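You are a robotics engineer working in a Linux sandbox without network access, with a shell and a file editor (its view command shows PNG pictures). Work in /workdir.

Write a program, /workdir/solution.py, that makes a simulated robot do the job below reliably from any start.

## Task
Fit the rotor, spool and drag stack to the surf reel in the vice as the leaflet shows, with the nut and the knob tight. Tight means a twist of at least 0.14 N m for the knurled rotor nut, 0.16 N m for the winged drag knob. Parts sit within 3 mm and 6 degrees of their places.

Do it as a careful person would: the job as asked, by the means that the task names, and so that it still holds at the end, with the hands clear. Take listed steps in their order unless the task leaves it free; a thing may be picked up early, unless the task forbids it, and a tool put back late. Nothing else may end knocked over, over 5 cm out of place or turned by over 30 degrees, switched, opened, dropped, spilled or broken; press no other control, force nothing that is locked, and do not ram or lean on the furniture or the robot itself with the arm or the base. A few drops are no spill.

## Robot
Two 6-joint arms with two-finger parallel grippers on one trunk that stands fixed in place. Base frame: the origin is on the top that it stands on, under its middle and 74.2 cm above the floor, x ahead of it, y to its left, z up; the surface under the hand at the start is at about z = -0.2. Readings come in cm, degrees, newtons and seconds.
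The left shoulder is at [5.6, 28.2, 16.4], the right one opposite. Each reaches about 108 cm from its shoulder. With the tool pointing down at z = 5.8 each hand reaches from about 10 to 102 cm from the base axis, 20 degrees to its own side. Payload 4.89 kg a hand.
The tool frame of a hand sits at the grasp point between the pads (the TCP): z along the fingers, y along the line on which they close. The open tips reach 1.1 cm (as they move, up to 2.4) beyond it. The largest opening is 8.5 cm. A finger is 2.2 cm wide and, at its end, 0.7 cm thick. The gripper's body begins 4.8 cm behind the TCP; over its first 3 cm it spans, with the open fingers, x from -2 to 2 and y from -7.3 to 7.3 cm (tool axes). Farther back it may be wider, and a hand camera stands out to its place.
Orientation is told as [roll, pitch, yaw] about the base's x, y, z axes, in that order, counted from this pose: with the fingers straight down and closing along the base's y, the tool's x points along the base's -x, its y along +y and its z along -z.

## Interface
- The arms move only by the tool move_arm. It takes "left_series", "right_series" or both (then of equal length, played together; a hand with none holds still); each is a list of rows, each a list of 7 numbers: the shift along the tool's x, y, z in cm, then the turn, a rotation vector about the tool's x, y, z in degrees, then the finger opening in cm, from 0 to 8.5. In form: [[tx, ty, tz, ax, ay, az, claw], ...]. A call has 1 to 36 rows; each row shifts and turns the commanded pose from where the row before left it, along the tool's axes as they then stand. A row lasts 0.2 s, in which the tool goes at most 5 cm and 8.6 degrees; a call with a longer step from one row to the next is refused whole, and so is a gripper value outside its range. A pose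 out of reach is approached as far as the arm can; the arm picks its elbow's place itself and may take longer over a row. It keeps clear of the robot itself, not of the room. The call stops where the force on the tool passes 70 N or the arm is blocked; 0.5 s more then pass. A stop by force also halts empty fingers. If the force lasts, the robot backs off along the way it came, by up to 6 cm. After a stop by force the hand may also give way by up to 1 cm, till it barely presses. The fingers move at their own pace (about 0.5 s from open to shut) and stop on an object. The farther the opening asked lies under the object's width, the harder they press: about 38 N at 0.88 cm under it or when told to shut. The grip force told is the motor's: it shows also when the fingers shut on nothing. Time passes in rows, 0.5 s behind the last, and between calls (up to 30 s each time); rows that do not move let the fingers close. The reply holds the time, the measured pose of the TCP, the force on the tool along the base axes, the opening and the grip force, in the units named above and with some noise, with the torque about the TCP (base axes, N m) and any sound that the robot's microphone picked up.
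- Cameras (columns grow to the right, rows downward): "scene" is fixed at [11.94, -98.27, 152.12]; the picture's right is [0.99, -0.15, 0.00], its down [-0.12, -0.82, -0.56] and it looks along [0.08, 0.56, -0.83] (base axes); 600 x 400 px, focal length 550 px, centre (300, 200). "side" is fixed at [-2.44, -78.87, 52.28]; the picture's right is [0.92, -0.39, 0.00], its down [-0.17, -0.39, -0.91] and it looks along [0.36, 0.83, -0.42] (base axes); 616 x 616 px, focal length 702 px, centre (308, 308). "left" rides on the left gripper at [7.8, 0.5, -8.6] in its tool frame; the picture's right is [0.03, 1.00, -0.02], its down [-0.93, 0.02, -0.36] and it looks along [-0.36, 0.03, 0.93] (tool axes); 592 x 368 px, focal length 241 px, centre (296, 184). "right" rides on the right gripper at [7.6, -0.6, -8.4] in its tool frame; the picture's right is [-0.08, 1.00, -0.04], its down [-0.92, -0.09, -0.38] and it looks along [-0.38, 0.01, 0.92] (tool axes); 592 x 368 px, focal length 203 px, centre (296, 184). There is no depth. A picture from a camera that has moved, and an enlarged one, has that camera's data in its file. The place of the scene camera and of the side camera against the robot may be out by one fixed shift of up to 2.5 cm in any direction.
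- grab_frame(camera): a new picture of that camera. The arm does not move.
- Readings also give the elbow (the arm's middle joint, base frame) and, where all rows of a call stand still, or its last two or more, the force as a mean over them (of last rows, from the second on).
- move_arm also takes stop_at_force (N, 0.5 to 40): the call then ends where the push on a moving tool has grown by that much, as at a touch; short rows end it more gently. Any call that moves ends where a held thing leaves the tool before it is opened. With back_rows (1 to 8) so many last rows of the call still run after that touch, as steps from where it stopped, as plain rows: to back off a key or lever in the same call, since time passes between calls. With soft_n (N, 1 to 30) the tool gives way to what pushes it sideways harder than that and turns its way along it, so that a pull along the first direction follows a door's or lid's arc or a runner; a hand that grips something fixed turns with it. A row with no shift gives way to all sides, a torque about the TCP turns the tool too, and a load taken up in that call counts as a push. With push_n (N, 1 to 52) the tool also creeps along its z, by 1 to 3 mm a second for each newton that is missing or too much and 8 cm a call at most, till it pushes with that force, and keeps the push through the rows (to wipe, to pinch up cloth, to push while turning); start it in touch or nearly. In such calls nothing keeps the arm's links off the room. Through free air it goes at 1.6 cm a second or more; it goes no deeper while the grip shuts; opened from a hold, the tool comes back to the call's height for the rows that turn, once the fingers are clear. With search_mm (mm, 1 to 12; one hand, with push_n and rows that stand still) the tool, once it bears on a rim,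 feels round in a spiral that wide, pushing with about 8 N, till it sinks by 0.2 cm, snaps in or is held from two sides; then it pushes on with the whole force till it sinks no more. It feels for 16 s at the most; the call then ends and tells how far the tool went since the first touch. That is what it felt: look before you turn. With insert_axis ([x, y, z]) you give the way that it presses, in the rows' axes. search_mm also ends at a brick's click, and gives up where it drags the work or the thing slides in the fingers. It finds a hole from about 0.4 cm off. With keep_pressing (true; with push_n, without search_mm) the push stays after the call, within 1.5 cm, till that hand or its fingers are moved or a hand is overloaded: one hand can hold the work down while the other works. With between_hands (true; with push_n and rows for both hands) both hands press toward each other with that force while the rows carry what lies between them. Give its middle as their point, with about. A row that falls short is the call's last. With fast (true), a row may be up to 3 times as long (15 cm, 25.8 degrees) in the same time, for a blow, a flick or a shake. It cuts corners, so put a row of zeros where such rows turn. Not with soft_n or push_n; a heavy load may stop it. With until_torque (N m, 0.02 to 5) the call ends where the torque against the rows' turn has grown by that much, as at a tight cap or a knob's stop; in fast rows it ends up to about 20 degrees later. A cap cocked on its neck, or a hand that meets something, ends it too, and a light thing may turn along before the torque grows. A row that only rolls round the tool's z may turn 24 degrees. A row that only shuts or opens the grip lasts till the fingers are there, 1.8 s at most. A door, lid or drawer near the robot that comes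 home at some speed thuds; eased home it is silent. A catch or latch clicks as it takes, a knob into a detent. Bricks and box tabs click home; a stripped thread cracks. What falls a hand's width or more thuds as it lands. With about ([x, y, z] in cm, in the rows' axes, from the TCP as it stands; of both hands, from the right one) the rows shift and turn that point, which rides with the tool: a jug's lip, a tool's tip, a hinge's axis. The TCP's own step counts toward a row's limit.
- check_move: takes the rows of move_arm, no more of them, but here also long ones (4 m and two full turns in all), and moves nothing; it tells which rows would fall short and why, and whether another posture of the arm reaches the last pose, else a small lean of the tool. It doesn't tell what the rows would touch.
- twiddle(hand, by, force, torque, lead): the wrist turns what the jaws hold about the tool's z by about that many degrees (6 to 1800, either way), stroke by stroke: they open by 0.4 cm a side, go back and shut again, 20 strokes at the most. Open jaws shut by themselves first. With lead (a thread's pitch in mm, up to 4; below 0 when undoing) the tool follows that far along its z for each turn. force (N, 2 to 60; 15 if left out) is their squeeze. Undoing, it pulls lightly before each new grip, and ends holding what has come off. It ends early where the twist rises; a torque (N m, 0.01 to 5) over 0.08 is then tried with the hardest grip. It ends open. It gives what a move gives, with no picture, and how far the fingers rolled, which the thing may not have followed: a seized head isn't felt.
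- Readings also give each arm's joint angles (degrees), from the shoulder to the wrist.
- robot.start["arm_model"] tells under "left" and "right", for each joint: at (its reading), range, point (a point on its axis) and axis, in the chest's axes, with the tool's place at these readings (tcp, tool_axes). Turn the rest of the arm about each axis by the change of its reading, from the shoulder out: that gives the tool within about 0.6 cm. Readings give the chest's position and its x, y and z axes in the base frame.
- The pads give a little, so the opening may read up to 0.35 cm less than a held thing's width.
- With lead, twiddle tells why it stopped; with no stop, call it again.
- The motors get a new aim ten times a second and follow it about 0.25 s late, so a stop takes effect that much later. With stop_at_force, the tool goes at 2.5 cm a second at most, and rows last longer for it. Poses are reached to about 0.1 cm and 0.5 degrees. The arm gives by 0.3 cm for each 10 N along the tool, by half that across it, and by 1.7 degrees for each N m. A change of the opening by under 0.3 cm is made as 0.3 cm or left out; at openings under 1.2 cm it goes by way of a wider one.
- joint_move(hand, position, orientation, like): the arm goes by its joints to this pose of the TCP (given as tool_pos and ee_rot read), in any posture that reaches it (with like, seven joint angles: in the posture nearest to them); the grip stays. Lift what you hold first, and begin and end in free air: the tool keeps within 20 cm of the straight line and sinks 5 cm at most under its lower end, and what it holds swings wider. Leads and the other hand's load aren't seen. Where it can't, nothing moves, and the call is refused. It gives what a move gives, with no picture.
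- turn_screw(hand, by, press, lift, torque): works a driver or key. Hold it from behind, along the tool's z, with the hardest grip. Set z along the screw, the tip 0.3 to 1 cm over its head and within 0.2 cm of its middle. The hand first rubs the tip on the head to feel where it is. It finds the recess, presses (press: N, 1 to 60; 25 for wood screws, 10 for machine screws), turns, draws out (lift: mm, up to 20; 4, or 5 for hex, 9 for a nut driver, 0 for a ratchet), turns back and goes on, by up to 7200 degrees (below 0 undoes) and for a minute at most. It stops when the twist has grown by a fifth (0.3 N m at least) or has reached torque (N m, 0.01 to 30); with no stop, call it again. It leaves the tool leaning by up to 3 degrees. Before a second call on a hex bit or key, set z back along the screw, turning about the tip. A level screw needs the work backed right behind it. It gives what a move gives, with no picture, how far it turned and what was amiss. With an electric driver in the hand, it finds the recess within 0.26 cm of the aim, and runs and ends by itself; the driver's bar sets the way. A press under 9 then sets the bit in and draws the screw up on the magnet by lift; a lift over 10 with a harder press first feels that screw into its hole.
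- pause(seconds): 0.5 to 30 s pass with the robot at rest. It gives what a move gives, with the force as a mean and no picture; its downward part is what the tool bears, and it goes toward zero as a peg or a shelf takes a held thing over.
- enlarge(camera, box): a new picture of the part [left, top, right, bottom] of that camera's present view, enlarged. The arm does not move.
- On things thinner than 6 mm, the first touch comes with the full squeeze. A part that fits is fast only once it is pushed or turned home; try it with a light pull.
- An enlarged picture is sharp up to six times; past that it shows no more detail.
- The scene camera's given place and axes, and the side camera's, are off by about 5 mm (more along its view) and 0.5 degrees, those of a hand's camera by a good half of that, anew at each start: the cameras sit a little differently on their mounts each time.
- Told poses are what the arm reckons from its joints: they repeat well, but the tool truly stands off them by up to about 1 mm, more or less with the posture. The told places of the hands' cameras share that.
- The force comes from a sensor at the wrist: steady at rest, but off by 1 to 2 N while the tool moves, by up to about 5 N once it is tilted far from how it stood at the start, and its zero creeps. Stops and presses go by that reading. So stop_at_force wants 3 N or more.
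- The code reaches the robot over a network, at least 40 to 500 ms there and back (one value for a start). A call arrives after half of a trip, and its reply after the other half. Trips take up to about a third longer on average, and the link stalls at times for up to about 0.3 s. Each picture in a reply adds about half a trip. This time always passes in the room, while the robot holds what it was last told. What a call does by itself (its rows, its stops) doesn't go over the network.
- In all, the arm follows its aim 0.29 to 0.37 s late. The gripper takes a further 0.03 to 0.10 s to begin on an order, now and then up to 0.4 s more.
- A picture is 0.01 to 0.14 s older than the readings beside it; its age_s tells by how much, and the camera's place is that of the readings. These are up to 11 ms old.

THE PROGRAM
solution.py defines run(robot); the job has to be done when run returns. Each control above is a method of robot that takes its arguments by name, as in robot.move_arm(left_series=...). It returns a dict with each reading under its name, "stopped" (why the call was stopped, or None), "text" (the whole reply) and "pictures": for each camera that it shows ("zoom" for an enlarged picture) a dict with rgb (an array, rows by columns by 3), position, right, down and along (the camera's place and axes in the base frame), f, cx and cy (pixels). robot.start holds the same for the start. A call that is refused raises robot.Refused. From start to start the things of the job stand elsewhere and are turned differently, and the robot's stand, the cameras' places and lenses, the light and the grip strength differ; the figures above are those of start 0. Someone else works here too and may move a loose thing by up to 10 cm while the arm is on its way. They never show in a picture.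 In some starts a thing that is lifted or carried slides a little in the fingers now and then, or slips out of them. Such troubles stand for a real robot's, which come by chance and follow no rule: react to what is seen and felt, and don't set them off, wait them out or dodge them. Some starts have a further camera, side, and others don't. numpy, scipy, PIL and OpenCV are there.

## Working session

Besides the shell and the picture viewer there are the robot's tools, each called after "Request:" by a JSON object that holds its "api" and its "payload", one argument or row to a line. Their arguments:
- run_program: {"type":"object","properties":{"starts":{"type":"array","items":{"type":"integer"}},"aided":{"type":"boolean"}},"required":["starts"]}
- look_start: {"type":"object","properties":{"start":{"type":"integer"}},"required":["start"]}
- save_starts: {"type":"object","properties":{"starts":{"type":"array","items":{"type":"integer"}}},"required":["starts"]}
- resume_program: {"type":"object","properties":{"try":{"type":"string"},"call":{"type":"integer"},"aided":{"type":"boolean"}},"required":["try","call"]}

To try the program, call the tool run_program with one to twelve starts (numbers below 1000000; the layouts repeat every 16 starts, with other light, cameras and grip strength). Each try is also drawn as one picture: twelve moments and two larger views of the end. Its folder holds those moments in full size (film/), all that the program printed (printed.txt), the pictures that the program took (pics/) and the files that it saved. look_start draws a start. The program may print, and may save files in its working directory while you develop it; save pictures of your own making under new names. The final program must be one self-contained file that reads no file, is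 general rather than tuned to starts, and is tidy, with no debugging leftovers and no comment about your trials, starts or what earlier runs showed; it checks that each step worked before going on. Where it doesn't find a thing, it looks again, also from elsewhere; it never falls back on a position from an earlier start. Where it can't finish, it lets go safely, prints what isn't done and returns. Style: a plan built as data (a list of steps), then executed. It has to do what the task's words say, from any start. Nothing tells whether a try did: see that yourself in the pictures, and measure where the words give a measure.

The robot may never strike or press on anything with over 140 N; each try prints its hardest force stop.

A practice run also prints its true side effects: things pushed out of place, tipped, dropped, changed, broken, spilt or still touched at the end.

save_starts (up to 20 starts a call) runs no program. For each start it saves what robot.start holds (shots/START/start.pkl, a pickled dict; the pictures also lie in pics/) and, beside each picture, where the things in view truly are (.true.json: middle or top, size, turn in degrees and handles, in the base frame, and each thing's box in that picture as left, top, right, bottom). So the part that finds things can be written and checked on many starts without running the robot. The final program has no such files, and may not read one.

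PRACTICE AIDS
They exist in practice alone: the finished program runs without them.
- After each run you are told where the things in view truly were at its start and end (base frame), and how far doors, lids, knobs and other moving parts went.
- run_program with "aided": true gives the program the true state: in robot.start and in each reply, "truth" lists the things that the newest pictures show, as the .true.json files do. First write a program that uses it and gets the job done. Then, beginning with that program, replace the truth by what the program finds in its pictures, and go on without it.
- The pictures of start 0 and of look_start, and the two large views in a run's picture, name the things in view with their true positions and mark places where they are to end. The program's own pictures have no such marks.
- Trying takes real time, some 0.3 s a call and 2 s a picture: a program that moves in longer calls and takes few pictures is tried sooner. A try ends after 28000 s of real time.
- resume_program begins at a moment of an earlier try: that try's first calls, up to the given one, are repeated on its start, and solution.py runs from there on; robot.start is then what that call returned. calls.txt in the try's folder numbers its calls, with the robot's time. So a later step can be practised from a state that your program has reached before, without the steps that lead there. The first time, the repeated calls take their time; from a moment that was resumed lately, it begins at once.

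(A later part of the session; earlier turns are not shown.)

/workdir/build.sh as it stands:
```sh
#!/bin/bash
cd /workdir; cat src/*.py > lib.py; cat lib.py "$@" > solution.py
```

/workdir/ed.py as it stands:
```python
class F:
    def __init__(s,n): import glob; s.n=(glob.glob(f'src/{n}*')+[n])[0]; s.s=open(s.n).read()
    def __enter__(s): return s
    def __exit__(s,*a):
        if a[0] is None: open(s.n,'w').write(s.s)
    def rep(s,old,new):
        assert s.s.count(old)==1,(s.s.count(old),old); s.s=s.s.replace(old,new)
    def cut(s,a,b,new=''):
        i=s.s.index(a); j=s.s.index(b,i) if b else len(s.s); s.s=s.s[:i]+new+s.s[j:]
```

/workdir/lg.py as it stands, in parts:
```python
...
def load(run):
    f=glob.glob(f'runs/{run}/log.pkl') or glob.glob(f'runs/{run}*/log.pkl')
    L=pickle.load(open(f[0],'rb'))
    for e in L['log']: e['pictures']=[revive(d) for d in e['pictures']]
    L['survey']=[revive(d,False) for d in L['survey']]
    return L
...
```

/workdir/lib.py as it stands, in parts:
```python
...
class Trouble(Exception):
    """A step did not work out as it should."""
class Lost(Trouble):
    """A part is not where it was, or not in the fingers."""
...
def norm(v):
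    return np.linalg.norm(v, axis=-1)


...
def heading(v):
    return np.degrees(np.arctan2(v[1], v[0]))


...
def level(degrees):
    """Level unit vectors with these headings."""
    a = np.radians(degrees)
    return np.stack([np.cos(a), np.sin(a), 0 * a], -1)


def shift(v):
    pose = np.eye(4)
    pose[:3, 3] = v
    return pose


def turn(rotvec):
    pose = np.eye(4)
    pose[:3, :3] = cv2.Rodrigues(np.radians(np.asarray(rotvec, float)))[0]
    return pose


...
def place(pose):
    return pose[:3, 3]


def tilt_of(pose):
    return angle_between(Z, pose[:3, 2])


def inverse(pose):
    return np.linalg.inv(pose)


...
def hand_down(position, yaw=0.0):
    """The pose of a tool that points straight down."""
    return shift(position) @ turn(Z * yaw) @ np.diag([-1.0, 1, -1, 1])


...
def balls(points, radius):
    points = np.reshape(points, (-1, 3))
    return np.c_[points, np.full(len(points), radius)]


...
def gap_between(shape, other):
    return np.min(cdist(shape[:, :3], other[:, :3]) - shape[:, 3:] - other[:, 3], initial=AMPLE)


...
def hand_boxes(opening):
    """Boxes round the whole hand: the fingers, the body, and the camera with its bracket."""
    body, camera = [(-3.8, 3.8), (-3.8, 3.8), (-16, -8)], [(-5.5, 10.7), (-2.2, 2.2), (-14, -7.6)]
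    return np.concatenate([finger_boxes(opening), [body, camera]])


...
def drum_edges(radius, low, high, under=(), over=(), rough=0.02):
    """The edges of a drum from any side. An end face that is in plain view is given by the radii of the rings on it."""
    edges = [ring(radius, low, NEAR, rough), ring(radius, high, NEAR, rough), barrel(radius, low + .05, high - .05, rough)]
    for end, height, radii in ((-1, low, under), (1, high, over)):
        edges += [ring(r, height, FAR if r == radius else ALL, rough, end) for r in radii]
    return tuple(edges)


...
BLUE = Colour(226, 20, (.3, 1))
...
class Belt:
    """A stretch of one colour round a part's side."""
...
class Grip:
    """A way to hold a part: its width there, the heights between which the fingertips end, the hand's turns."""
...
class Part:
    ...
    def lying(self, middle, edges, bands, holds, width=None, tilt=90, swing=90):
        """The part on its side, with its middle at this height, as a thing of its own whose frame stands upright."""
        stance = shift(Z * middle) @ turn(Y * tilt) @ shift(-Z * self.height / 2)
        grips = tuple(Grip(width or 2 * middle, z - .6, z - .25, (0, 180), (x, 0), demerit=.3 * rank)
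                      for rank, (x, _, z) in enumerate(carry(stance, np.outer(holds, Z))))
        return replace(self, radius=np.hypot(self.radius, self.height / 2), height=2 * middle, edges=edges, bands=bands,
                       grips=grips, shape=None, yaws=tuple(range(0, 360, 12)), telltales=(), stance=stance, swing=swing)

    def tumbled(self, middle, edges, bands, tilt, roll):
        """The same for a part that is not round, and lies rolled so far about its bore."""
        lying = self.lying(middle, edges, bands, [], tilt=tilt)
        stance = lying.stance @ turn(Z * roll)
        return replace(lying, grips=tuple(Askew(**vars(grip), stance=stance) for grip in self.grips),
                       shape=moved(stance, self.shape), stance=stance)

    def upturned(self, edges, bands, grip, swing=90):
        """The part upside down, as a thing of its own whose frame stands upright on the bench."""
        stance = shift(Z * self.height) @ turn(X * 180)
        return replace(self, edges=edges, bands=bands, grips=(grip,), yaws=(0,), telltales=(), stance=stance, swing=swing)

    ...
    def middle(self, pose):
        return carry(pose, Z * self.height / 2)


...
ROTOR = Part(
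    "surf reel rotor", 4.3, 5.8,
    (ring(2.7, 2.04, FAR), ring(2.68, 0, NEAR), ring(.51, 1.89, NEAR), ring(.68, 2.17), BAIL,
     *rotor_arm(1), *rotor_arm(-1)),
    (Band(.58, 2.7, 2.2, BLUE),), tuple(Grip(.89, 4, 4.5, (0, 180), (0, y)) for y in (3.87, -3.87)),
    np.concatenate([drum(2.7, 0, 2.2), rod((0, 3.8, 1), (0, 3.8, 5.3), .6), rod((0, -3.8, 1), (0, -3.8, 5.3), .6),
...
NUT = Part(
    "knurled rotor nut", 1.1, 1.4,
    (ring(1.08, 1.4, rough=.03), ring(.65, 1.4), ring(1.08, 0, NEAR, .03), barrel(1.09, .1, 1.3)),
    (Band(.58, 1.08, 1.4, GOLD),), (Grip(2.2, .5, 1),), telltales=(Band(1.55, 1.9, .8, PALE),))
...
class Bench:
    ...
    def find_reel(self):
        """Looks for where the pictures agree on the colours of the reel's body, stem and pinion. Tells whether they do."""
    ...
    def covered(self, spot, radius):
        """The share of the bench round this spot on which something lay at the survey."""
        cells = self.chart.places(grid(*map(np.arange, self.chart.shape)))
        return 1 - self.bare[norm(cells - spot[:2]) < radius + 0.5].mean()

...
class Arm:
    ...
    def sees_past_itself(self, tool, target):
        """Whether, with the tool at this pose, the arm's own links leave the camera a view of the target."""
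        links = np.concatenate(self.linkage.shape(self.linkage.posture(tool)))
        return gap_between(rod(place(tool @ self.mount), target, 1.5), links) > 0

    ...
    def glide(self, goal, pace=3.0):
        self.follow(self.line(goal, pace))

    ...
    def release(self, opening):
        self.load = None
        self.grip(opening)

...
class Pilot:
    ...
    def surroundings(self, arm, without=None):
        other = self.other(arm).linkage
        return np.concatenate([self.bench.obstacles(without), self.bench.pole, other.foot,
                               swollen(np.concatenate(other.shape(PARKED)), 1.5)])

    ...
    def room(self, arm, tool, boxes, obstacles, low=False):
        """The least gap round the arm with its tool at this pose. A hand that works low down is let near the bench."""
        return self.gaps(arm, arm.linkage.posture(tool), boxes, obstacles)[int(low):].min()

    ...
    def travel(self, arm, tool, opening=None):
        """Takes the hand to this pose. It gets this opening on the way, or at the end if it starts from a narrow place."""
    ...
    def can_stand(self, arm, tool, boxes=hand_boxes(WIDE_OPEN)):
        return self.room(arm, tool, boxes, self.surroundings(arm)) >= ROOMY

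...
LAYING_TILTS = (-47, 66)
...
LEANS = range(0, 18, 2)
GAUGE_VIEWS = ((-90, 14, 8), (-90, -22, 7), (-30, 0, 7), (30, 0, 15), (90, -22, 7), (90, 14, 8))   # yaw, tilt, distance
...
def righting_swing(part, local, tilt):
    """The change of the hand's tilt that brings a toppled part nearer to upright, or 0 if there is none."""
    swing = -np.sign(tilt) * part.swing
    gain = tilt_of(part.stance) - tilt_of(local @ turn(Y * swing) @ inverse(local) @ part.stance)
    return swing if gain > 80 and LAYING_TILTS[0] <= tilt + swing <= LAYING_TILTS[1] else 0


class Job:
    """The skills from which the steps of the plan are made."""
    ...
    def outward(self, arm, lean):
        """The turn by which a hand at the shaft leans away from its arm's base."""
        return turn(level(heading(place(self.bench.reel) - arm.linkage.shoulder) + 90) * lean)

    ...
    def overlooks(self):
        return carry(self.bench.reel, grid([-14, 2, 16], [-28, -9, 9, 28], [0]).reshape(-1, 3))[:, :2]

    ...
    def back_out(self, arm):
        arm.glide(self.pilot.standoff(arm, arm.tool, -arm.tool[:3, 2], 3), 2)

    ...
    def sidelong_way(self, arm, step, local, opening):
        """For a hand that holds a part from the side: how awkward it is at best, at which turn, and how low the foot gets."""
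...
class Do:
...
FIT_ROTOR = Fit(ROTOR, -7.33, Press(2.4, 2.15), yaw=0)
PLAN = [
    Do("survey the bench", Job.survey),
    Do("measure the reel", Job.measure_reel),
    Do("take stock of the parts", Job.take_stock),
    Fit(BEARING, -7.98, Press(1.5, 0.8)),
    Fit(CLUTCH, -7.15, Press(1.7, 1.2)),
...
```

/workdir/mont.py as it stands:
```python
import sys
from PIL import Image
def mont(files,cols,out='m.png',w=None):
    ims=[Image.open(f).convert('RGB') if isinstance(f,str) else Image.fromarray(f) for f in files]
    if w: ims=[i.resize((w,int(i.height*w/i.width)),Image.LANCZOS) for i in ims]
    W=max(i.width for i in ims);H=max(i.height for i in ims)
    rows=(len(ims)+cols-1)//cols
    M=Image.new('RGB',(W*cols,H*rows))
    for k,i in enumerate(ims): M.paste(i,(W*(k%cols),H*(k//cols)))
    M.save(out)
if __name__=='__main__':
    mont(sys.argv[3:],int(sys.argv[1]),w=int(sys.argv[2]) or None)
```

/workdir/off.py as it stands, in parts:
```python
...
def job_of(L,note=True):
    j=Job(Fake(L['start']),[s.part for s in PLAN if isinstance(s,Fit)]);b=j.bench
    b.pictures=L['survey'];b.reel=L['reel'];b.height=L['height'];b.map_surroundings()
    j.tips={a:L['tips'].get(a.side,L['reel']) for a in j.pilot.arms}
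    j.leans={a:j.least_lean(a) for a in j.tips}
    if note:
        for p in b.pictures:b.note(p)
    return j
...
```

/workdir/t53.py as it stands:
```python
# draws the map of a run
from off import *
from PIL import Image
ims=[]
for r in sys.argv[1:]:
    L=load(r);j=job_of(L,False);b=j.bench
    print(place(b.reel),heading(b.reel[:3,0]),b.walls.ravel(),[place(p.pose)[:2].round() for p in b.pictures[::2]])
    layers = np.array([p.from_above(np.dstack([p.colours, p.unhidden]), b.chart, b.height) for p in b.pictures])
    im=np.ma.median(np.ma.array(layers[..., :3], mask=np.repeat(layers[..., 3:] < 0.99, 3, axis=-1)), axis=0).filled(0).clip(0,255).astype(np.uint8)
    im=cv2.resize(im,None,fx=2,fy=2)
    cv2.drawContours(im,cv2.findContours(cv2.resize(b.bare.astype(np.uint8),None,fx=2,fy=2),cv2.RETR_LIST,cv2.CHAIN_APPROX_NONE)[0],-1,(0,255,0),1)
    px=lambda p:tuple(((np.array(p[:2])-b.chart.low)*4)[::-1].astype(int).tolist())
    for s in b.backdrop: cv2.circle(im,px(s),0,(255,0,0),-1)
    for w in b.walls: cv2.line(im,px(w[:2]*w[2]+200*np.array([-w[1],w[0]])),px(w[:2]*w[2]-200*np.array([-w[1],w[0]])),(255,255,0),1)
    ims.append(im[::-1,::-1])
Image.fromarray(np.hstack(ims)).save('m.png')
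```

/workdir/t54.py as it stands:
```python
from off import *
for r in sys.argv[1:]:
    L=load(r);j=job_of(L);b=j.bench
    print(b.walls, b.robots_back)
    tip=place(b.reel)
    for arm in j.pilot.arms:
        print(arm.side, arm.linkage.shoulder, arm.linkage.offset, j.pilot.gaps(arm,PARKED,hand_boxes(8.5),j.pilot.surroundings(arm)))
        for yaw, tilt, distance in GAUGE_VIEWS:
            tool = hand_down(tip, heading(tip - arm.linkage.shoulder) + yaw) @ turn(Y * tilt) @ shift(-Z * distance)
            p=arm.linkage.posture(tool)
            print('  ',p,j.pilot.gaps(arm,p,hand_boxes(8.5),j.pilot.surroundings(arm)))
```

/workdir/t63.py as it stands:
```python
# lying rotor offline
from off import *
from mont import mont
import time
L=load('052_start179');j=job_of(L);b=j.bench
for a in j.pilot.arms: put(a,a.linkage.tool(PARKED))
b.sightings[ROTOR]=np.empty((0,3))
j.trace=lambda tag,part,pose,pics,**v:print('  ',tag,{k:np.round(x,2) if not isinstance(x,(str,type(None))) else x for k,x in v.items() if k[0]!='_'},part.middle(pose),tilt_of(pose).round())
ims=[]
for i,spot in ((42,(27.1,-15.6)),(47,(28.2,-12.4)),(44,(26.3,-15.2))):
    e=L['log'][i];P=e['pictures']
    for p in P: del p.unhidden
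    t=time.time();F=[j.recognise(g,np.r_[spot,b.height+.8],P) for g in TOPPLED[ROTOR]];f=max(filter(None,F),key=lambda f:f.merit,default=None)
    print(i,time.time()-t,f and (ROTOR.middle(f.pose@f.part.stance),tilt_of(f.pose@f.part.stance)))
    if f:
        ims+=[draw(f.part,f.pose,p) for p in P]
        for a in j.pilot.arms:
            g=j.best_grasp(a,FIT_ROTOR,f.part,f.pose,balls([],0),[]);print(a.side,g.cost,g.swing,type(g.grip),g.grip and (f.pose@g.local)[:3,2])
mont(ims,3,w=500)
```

```bash
cd /workdir; python - <<'E'
from ed import F
with F('b2') as f:
    f.cut("@dataclass(frozen=True)\nclass Askew","@dataclass(frozen=True, eq=False)\nclass Part:")
    f.cut("    def tumbled(","    def upturned(")
    f.cut("ROTOR_SIDE =","SPOOL_SIDE =","ROTOR_HUB = drum_edges(2.69, 0, 2.04, (2.68, 2.2), (2.7, .68, .51))\n")
    f.cut("    ROTOR: [ROTOR.tumbled","    NUT: [NUT.lying","""    ROTOR: [replace(replace(ROTOR, height=2.1).lying(2.7, ROTOR_HUB, (Belt(2.7, 0, 2, BLUE),), [], swing=X * 56),
                    grips=(Grip(2.1, 4.1, 4.6, (90, 270)),))],
""")
    f.rep("    swing: float = 90            # by how much it has to be turned to come to rest nearer to upright","    swing: np.ndarray = None     # the turn of the hand, either way, after which it comes to rest nearer to upright")
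    f.rep("tilt=90, swing=90)","tilt=90, swing=Y * 90)")
    f.rep("grip, swing=90)","grip, swing=Y * 90)")
    f.rep("ahead=.9), swing=104)","ahead=.9), Y * 104)")
    f.rep("tilt=137, swing=104)","tilt=137, swing=Y * 104)")
    f.rep("1.3), swing=105)","1.3), Y * 105)")
with F('g') as f:
    f.rep("    swing: float = None   # for a part that has to be laid down again: by how much the hand then tilts back","    swing: np.ndarray = None   # for a part that has to be laid down again: how the hand turns before that")
    f.cut("def righting_swing","class Job:",'''def righting_swing(part, local, tilt):
    """The turn of the hand that brings a toppled part nearer to upright, or nought if there is none."""
    for swing in (part.swing, -part.swing):
        gain = tilt_of(part.stance) - tilt_of(local @ turn(swing) @ inverse(local) @ part.stance)
        if gain > min(0.9 * norm(swing), 80) and LAYING_TILTS[0] <= tilt + swing[1] <= LAYING_TILTS[1]:
            return swing
    return Y * 0


''')
    f.rep("(upward[0] > 0 and","(upward[0] > 0.1 and")
    f.rep("if play else 0\n","if play else Y * 0\n")
    f.rep("cost + 3 if swing else","cost + 3 if swing.any() else")
    f.rep("""            tool, hold = pose @ grasp.local, inverse(part.stance) @ grasp.local
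""","""            tool = pose @ grasp.local
""")
    f.rep("            if step.yaw is not None:\n                stations","            if step.yaw is not None and not part.toppled:\n                stations")
    f.rep("step.yaw) @ hold for","step.yaw) @ grasp.local for")
    f.rep("self.sidelong_way(arm, step, hold, grasp.opening)[0]","self.sidelong_way(arm, step, inverse(part.stance) @ grasp.local, grasp.opening)[0]")
E
./build.sh; python t63.py | sed 's/np.float64//g'; cat x15.py
```

```text
   inspect {'support': (0.81), 'colour': (0.99), 'foot': (0.79), 'stance': (90.0)} [ 27.82 -15.58   2.62] 2.0
42 2.6971945762634277 (array([ 27.14, -13.86,   2.62]), (90.0))
left 3.048576058940366 [-56.  -0.  -0.] <class 'lib.Grip'> [ 0.16  0.06 -0.98]
right 3.048576058940366 [-56.  -0.  -0.] <class 'lib.Grip'> [ 0.16  0.06 -0.98]
   inspect {'support': (0.75), 'colour': (0.99), 'foot': (0.87), 'stance': (90.0)} [ 27.86 -15.62   2.7 ] 2.0
47 6.696581840515137 (array([ 27.19, -13.89,   2.7 ]), (90.0))
left 3.0485400350291902 [-56.  -0.  -0.] <class 'lib.Grip'> [ 0.16  0.06 -0.98]
right 3.0485400350291902 [-56.  -0.  -0.] <class 'lib.Grip'> [ 0.16  0.06 -0.98]
   inspect {'support': (0.83), 'colour': (0.99), 'foot': (0.77), 'stance': (90.0)} [ 27.83 -15.59   2.61] 2.0
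44 2.8430042266845703 (array([ 27.15, -13.87,   2.61]), (90.0))
left 3.048574942018331 [-56.  -0.  -0.] <class 'lib.Grip'> [ 0.16  0.06 -0.98]
right 3.048574942018331 [-56.  -0.  -0.] <class 'lib.Grip'> [ 0.16  0.06 -0.98]
# experiment: the first try at each part ends with it toppled somewhere
_bring = Job.bring; _done = set()
def _topple(job, step, found, failed):
    part = step.part
    if part in _done or part not in DROP: return _bring(job, step, found, failed)
    _done.add(part); b = job.bench
    rng = np.random.default_rng(int(abs(found.pose[0, 3]) * 1e4))
    g0 = Job.grasps
    Job.grasps = lambda s, *a: [replace(g, cost=g.grip.demerit + (40 + np.degrees(np.arcsin(g.local[2, 0]))) / 10) for g in g0(s, *a) if type(g.grip) is not Dab and g.opening > g.grip.width + .7]
    try: grasp, pose = job.choose_grasp(step, found, [])
    finally: Job.grasps = g0
    try:
        job.approach(part, pose, grasp); job.take(part, pose, grasp); job.lift(grasp.arm, pose)
        arm = grasp.arm; o = job.pilot.surroundings(arm); t0 = np.degrees(np.arcsin(grasp.local[2, 0]))
        over = part in (PLATE, KNOB) or (part in (CLUTCH, HOOD, SPOOL) and rng.random() < .6)
        tilt = 100 if over else min(t0 + 90, 100); h = 11 if tilt > 90 else 7 if tilt > 66 else part.radius + 1.3
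        for _ in range(3000):
            tool = hand_down(np.r_[place(b.reel)[:2] + rng.uniform(-1, 1, 2) * [18, 28], b.height + h + 1], rng.uniform(0, 360)) @ turn(Y * tilt)
            if job.pilot.room(arm, tool, hand_boxes(8.5), o, low=True) > 2.3 and job.pilot.room(arm, tool @ shift(-Z * 8), hand_boxes(8.5), o, low=True) > 2.3 and gap_between(balls(carry(tool, Z * 2) - Z * h, part.radius), o) > 1: break
        job.pilot.travel(arm, job.pilot.standoff(arm, tool, Z, 5)); arm.glide(tool, 1.5); arm.release(8.5)
        arm.glide(shift(Z * 6) @ tool)
        print("TOPPLED", part.name, round(tilt - t0), place(tool).round(1))
    except Trouble as e:
        print("TOPPLE FAILED", e)
        if grasp.arm.load: job.let_go()
    return False
Job.bring = _topple
DROP = (BEARING, CLUTCH, HOOD, NUT, CLICK, SPOOL, PLATE, KNOB)
```

```bash
cd /workdir; python - <<'E'
from ed import F
with F('g') as f: f.rep("turn(Y * grasp.swing)","turn(grasp.swing)")
E
./build.sh; cat > t65.py <<'E'
# regression of survey/gauge/lean logic on logs
from off import *
seen=set()
for f in sorted(sum([glob.glob(f'runs/{r}*/log.pkl') for r in sys.argv[1:]],[])):
    L=load(f[5:-8])
    if L['reel'] is None: continue
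    key=tuple((place(L['reel'])[:2]/2).round())
    if key in seen: continue
    seen.add(key);j=job_of(L,False);b=j.bench;tip=place(b.reel).copy();out=[]
    for arm in j.pilot.arms:
        v=[]
        for yaw,tilt,d in GAUGE_VIEWS:
            view=hand_down(Z*0,heading(tip-arm.linkage.shoulder)+yaw)@turn(Y*tilt)@shift(-Z*d)
            v.append(next((l for l in LEANS if j.pilot.can_stand(arm,t:=shift(tip)@j.outward(arm,l)@view) and arm.sees_past_itself(t,tip-Z*5)),'-'))
        out+=[arm.side[0],j.leans[arm],':',*v]
    n=np.sum(cdist(j.overlooks(),[place(p.pose)[:2] for p in b.pictures[:16]]).min(1)>22)
    b.pictures=b.pictures[:8];ok=b.find_reel()
    print(f[5:-8],tip[:2].round(),ok,norm(place(b.reel)-tip).round(1),n,*out)
E
python t65.py 052 051 040
```

```text
040_start144 [29. -0.] True 0.8 0 l 0 : 0 0 0 0 0 0 r 0 : 0 0 0 0 0 0
040_start145 [31.  0.] True 0.6 0 l 0 : 0 0 0 0 0 0 r 0 : 0 0 0 0 0 0
040_start146 [27.  4.] True 0.4 0 l 0 : 0 0 0 0 0 0 r 0 : 0 0 0 0 0 0
040_start147 [32. -1.] True 0.2 0 l 0 : 0 0 0 0 0 0 r 0 : 0 0 0 0 0 0
040_start148 [30. -5.] True 0.3 0 l 0 : 0 0 0 0 0 0 r 0 : 0 0 0 0 0 0
040_start149 [28. 25.] True 0.4 3 l 0 : 0 0 0 0 0 0 r 0 : - - - - - -
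040_start155 [29. -2.] True 0.8 0 l 0 : 0 0 0 0 0 0 r 0 : 0 0 0 0 0 0
040_start156 [27. -0.] True 0.8 0 l 0 : 0 0 0 0 0 0 r 0 : 0 0 0 0 0 0
040_start157 [37. 32.] True 0.6 4 l 0 : 0 0 0 0 0 0 r 0 : - - - - - -
051_start166 [29. -2.] True 1.0 1 l 0 : - - - - - - r 0 : 0 0 0 0 0 0
051_start169 [35. 34.] True 0.9 0 l 0 : 0 0 0 0 0 0 r 0 : - - - - - -
051_start3001 [55. 23.] True 0.3 1 l 0 : - 0 0 0 - 0 r 0 : 0 - - - 0 -
051_start4025 [55. 23.] True 0.4 3 l 0 : - 0 0 0 - 0 r 0 : 0 - - - 0 -
052_start176 [23. 49.] True 0.6 6 l 6 : 12 14 10 6 0 8 r 0 : - - - - - -
052_start183 [30.  1.] True 0.4 0 l 0 : 0 0 0 0 0 0 r 0 : 0 0 0 0 0 0
052_start186 [27.  5.] True 1.1 0 l 0 : 0 0 0 0 0 0 r 0 : 0 0 0 0 0 0
```

```bash
cd /workdir; python t54.py 051_start166 | head -12; python - <<'E'
from off import *
for f in sorted(glob.glob('runs/05[12]*/log.pkl')+glob.glob('runs/040*/log.pkl')+glob.glob('runs/035*/log.pkl')):
    L=pickle.load(open(f,'rb'))
    if L['reel'] is None: continue
    w=L['walls'];print(f[5:-8],int(f[14:-8])%16,''.join(k[0] for k in L['tips']),(w[:,2]-w[:,:2]@place(L['reel'])[:2]).round(0)[1:],w[2,2].round(0),end=' | ')
E
python t53.py 051_start166
```

```text
[[ 0.15 -0.99 94.29]
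 [ 0.99  0.15 70.9 ]
 [-0.15  0.99 54.16]] [-17.  -0.]
left [ 5.99 42.01 16.39] 13.400727 [7.72 4.   4.   4.   0.73 3.  ]
   [-56.09   2.04 106.14  -1.62  13.91  96.7 ] [7.72 4.   4.   4.   0.73 3.  ]
   [-34.29   3.36 104.97  10.85 -19.26 120.15] [7.72 4.   4.   4.   0.73 3.  ]
   [-47.04   1.09 106.75  -0.     0.    45.56] [7.72 4.   4.   4.   0.73 3.  ]
   [-47.04  -1.17  97.04  -0.     0.   -14.44] [7.72 4.   4.   4.   0.73 3.  ]
   [-60.63   4.09 107.33  -0.8   21.99 -87.87] [7.72 4.   4.   4.   0.73 3.  ]
   [-38.37   1.56 104.64   5.84 -12.74 -65.11] [7.72 4.   4.   4.   0.73 3.  ]
right [  5.98 -42.    16.41] 13.400590000000003 [7.73 4.   4.   4.   4.   3.  ]
   [ 33.49  -4.18 110.12   6.32  12.52  62.92] [7.73 4.   4.   4.   4.   3.  ]
035_start106 10 rl [42. 60.] 63.0 | 035_start128 0 rl [42. 60.] 56.0 | 035_start129 1 rl [43. 60.] 56.0 | 035_start131 3 rl [43. 59.] 57.0 | 035_start132 4 rl [42. 60.] 56.0 | 035_start133 5 l [43. 60.] 86.0 | 035_start134 6 rl [43. 60.] 53.0 | 035_start135 7 r [43. 59.] 53.0 | 035_start137 9 l [46. 59.] 98.0 | 035_start138 10 rl [43. 60.] 63.0 | 035_start140 12 rl [43. 60.] 55.0 | 035_start141 13 rl [43. 60.] 67.0 | 040_start144 0 rl [43. 60.] 56.0 | 040_start145 1 rl [43. 60.] 56.0 | 040_start146 2 rl [43. 60.] 63.0 | 040_start147 3 rl [39. 59.] 58.0 | 040_start148 4 rl [42. 60.] 56.0 | 040_start149 5 rl [43. 60.] 85.0 | 040_start152 8 rl [43. 60.] 55.0 | 040_start155 11 rl [44. 59.] 59.0 | 040_start156 12 rl [43. 60.] 55.0 | 040_start157 13 l [43. 59.] 97.0 | 040_start158 14 rl [42. 61.] 62.0 | 040_start159 15 rl [43. 59.] 60.0 | 051_start160 0 lr [43. 60.] 56.0 | 051_start165 5 l [43. 60.] 86.0 | 051_start166 6 r [43. 61.] 54.0 | 051_start169 9 l [43. 60.] 98.0 | 051_start171 11 lr [43. 60.] 60.0 | 051_start172 12 lr [43. 60.]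 55.0 | 051_start174 14 lr [43. 60.] 62.0 | 051_start3001 9 rl [43. 61.] 9.0 | 051_start4025 9 rl [43. 61.] 9.0 | 051_start4073 9 rl [43. 61.] 9.0 | 051_start4121 9 rl [43. 60.] 9.0 | 051_start9 9 rl [42. 60.] 9.0 | 052_start176 0  [42. 45.] 90.0 | 052_start177 1 lr [43. 60.] 56.0 | 052_start178 2 lr [43. 60.] 62.0 | 052_start179 3 lr [43. 59.] 58.0 | 052_start180 4 lr [43. 60.] 56.0 | 052_start181 5 l [43. 60.] 86.0 | 052_start183 7 lr [43. 60.] 58.0 | 052_start184 8 lr [43. 60.] 55.0 | 052_start186 10 lr [43. 60.] 63.0 | 052_start189 13 l [46. 60.] 98.0 | 052_start4025 9 rl [43. 60.] 9.0 | 052_start9 9 rl [43. 61.] 9.0 | [28.98 -2.34 15.68] 8.5 [ 0.15 -0.99 94.29  0.99  0.15 70.9  -0.15  0.99 54.16] [array([36., 26.]), array([36.,  8.]), array([ 36., -26.]), array([37., -8.]), array([19., -8.]), array([ 19., -26.])]
```

View /workdir/m.png

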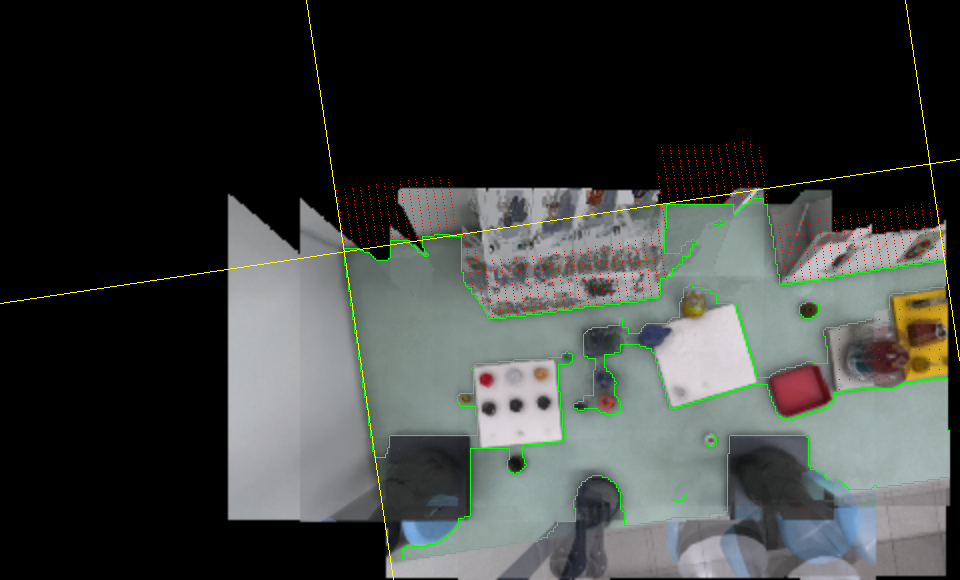

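```bash
cd /workdir; python - <<'E'
from ed import F
with F('d') as f:
    f.rep("(covered[:, 0] > 10)","(covered[:, 0] > ROBOTS_FRONT)")
    f.rep("(cells[..., 0] > 15)","(cells[..., 0] > ROBOTS_FRONT)")
    f.rep("BACK_OF_POLE =","ROBOTS_FRONT = 16.5\nBACK_OF_POLE =")
E
cat > x18.py <<'E'


# experiment: on ordinary stands the rotor is toppled three times, and the plan ends after it
_thread = Job.thread; _n = [0]
def _drop(job, arm, step):
    b = job.bench
    if step.part is not ROTOR or b.reel[1, 3] > 40 or _n[0] >= 3: return _thread(job, arm, step)
    _n[0] += 1; rng = np.random.default_rng(int(abs(arm.tool[0, 3]) * 1e4)); o = job.pilot.surroundings(arm)
    for _ in range(3000):
        pose = shift(np.r_[place(b.reel)[:2] + rng.uniform(-1, 1, 2) * [14, 25], b.height + 10]) @ turn(Z * rng.uniform(0, 360)) @ turn(level(rng.uniform(0, 360)) * 70)
        tool = pose @ inverse(arm.load[1])
        if job.pilot.room(arm, tool, hand_boxes(4), o) > 1.5 and gap_between(balls(ROTOR.middle(pose) - Z * 8, 6), o) > 1: break
    job.pilot.travel(arm, tool); arm.release(4); arm.glide(tool @ shift(-Z * 4)); job.back_out(arm)
    print("TOPPLED", place(pose).round(1), pose[2, :3].round(2))
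    raise Lost("experiment")
Job.thread = _drop
def _end(job):
    if job.bench.reel[1, 3] < 40: raise Trouble("experiment over")
PLAN.insert(PLAN.index(FIT_ROTOR) + 1, Do("go on", _end))
E
./build.sh x18.py x_trace.py
```

```text
(no output)
```

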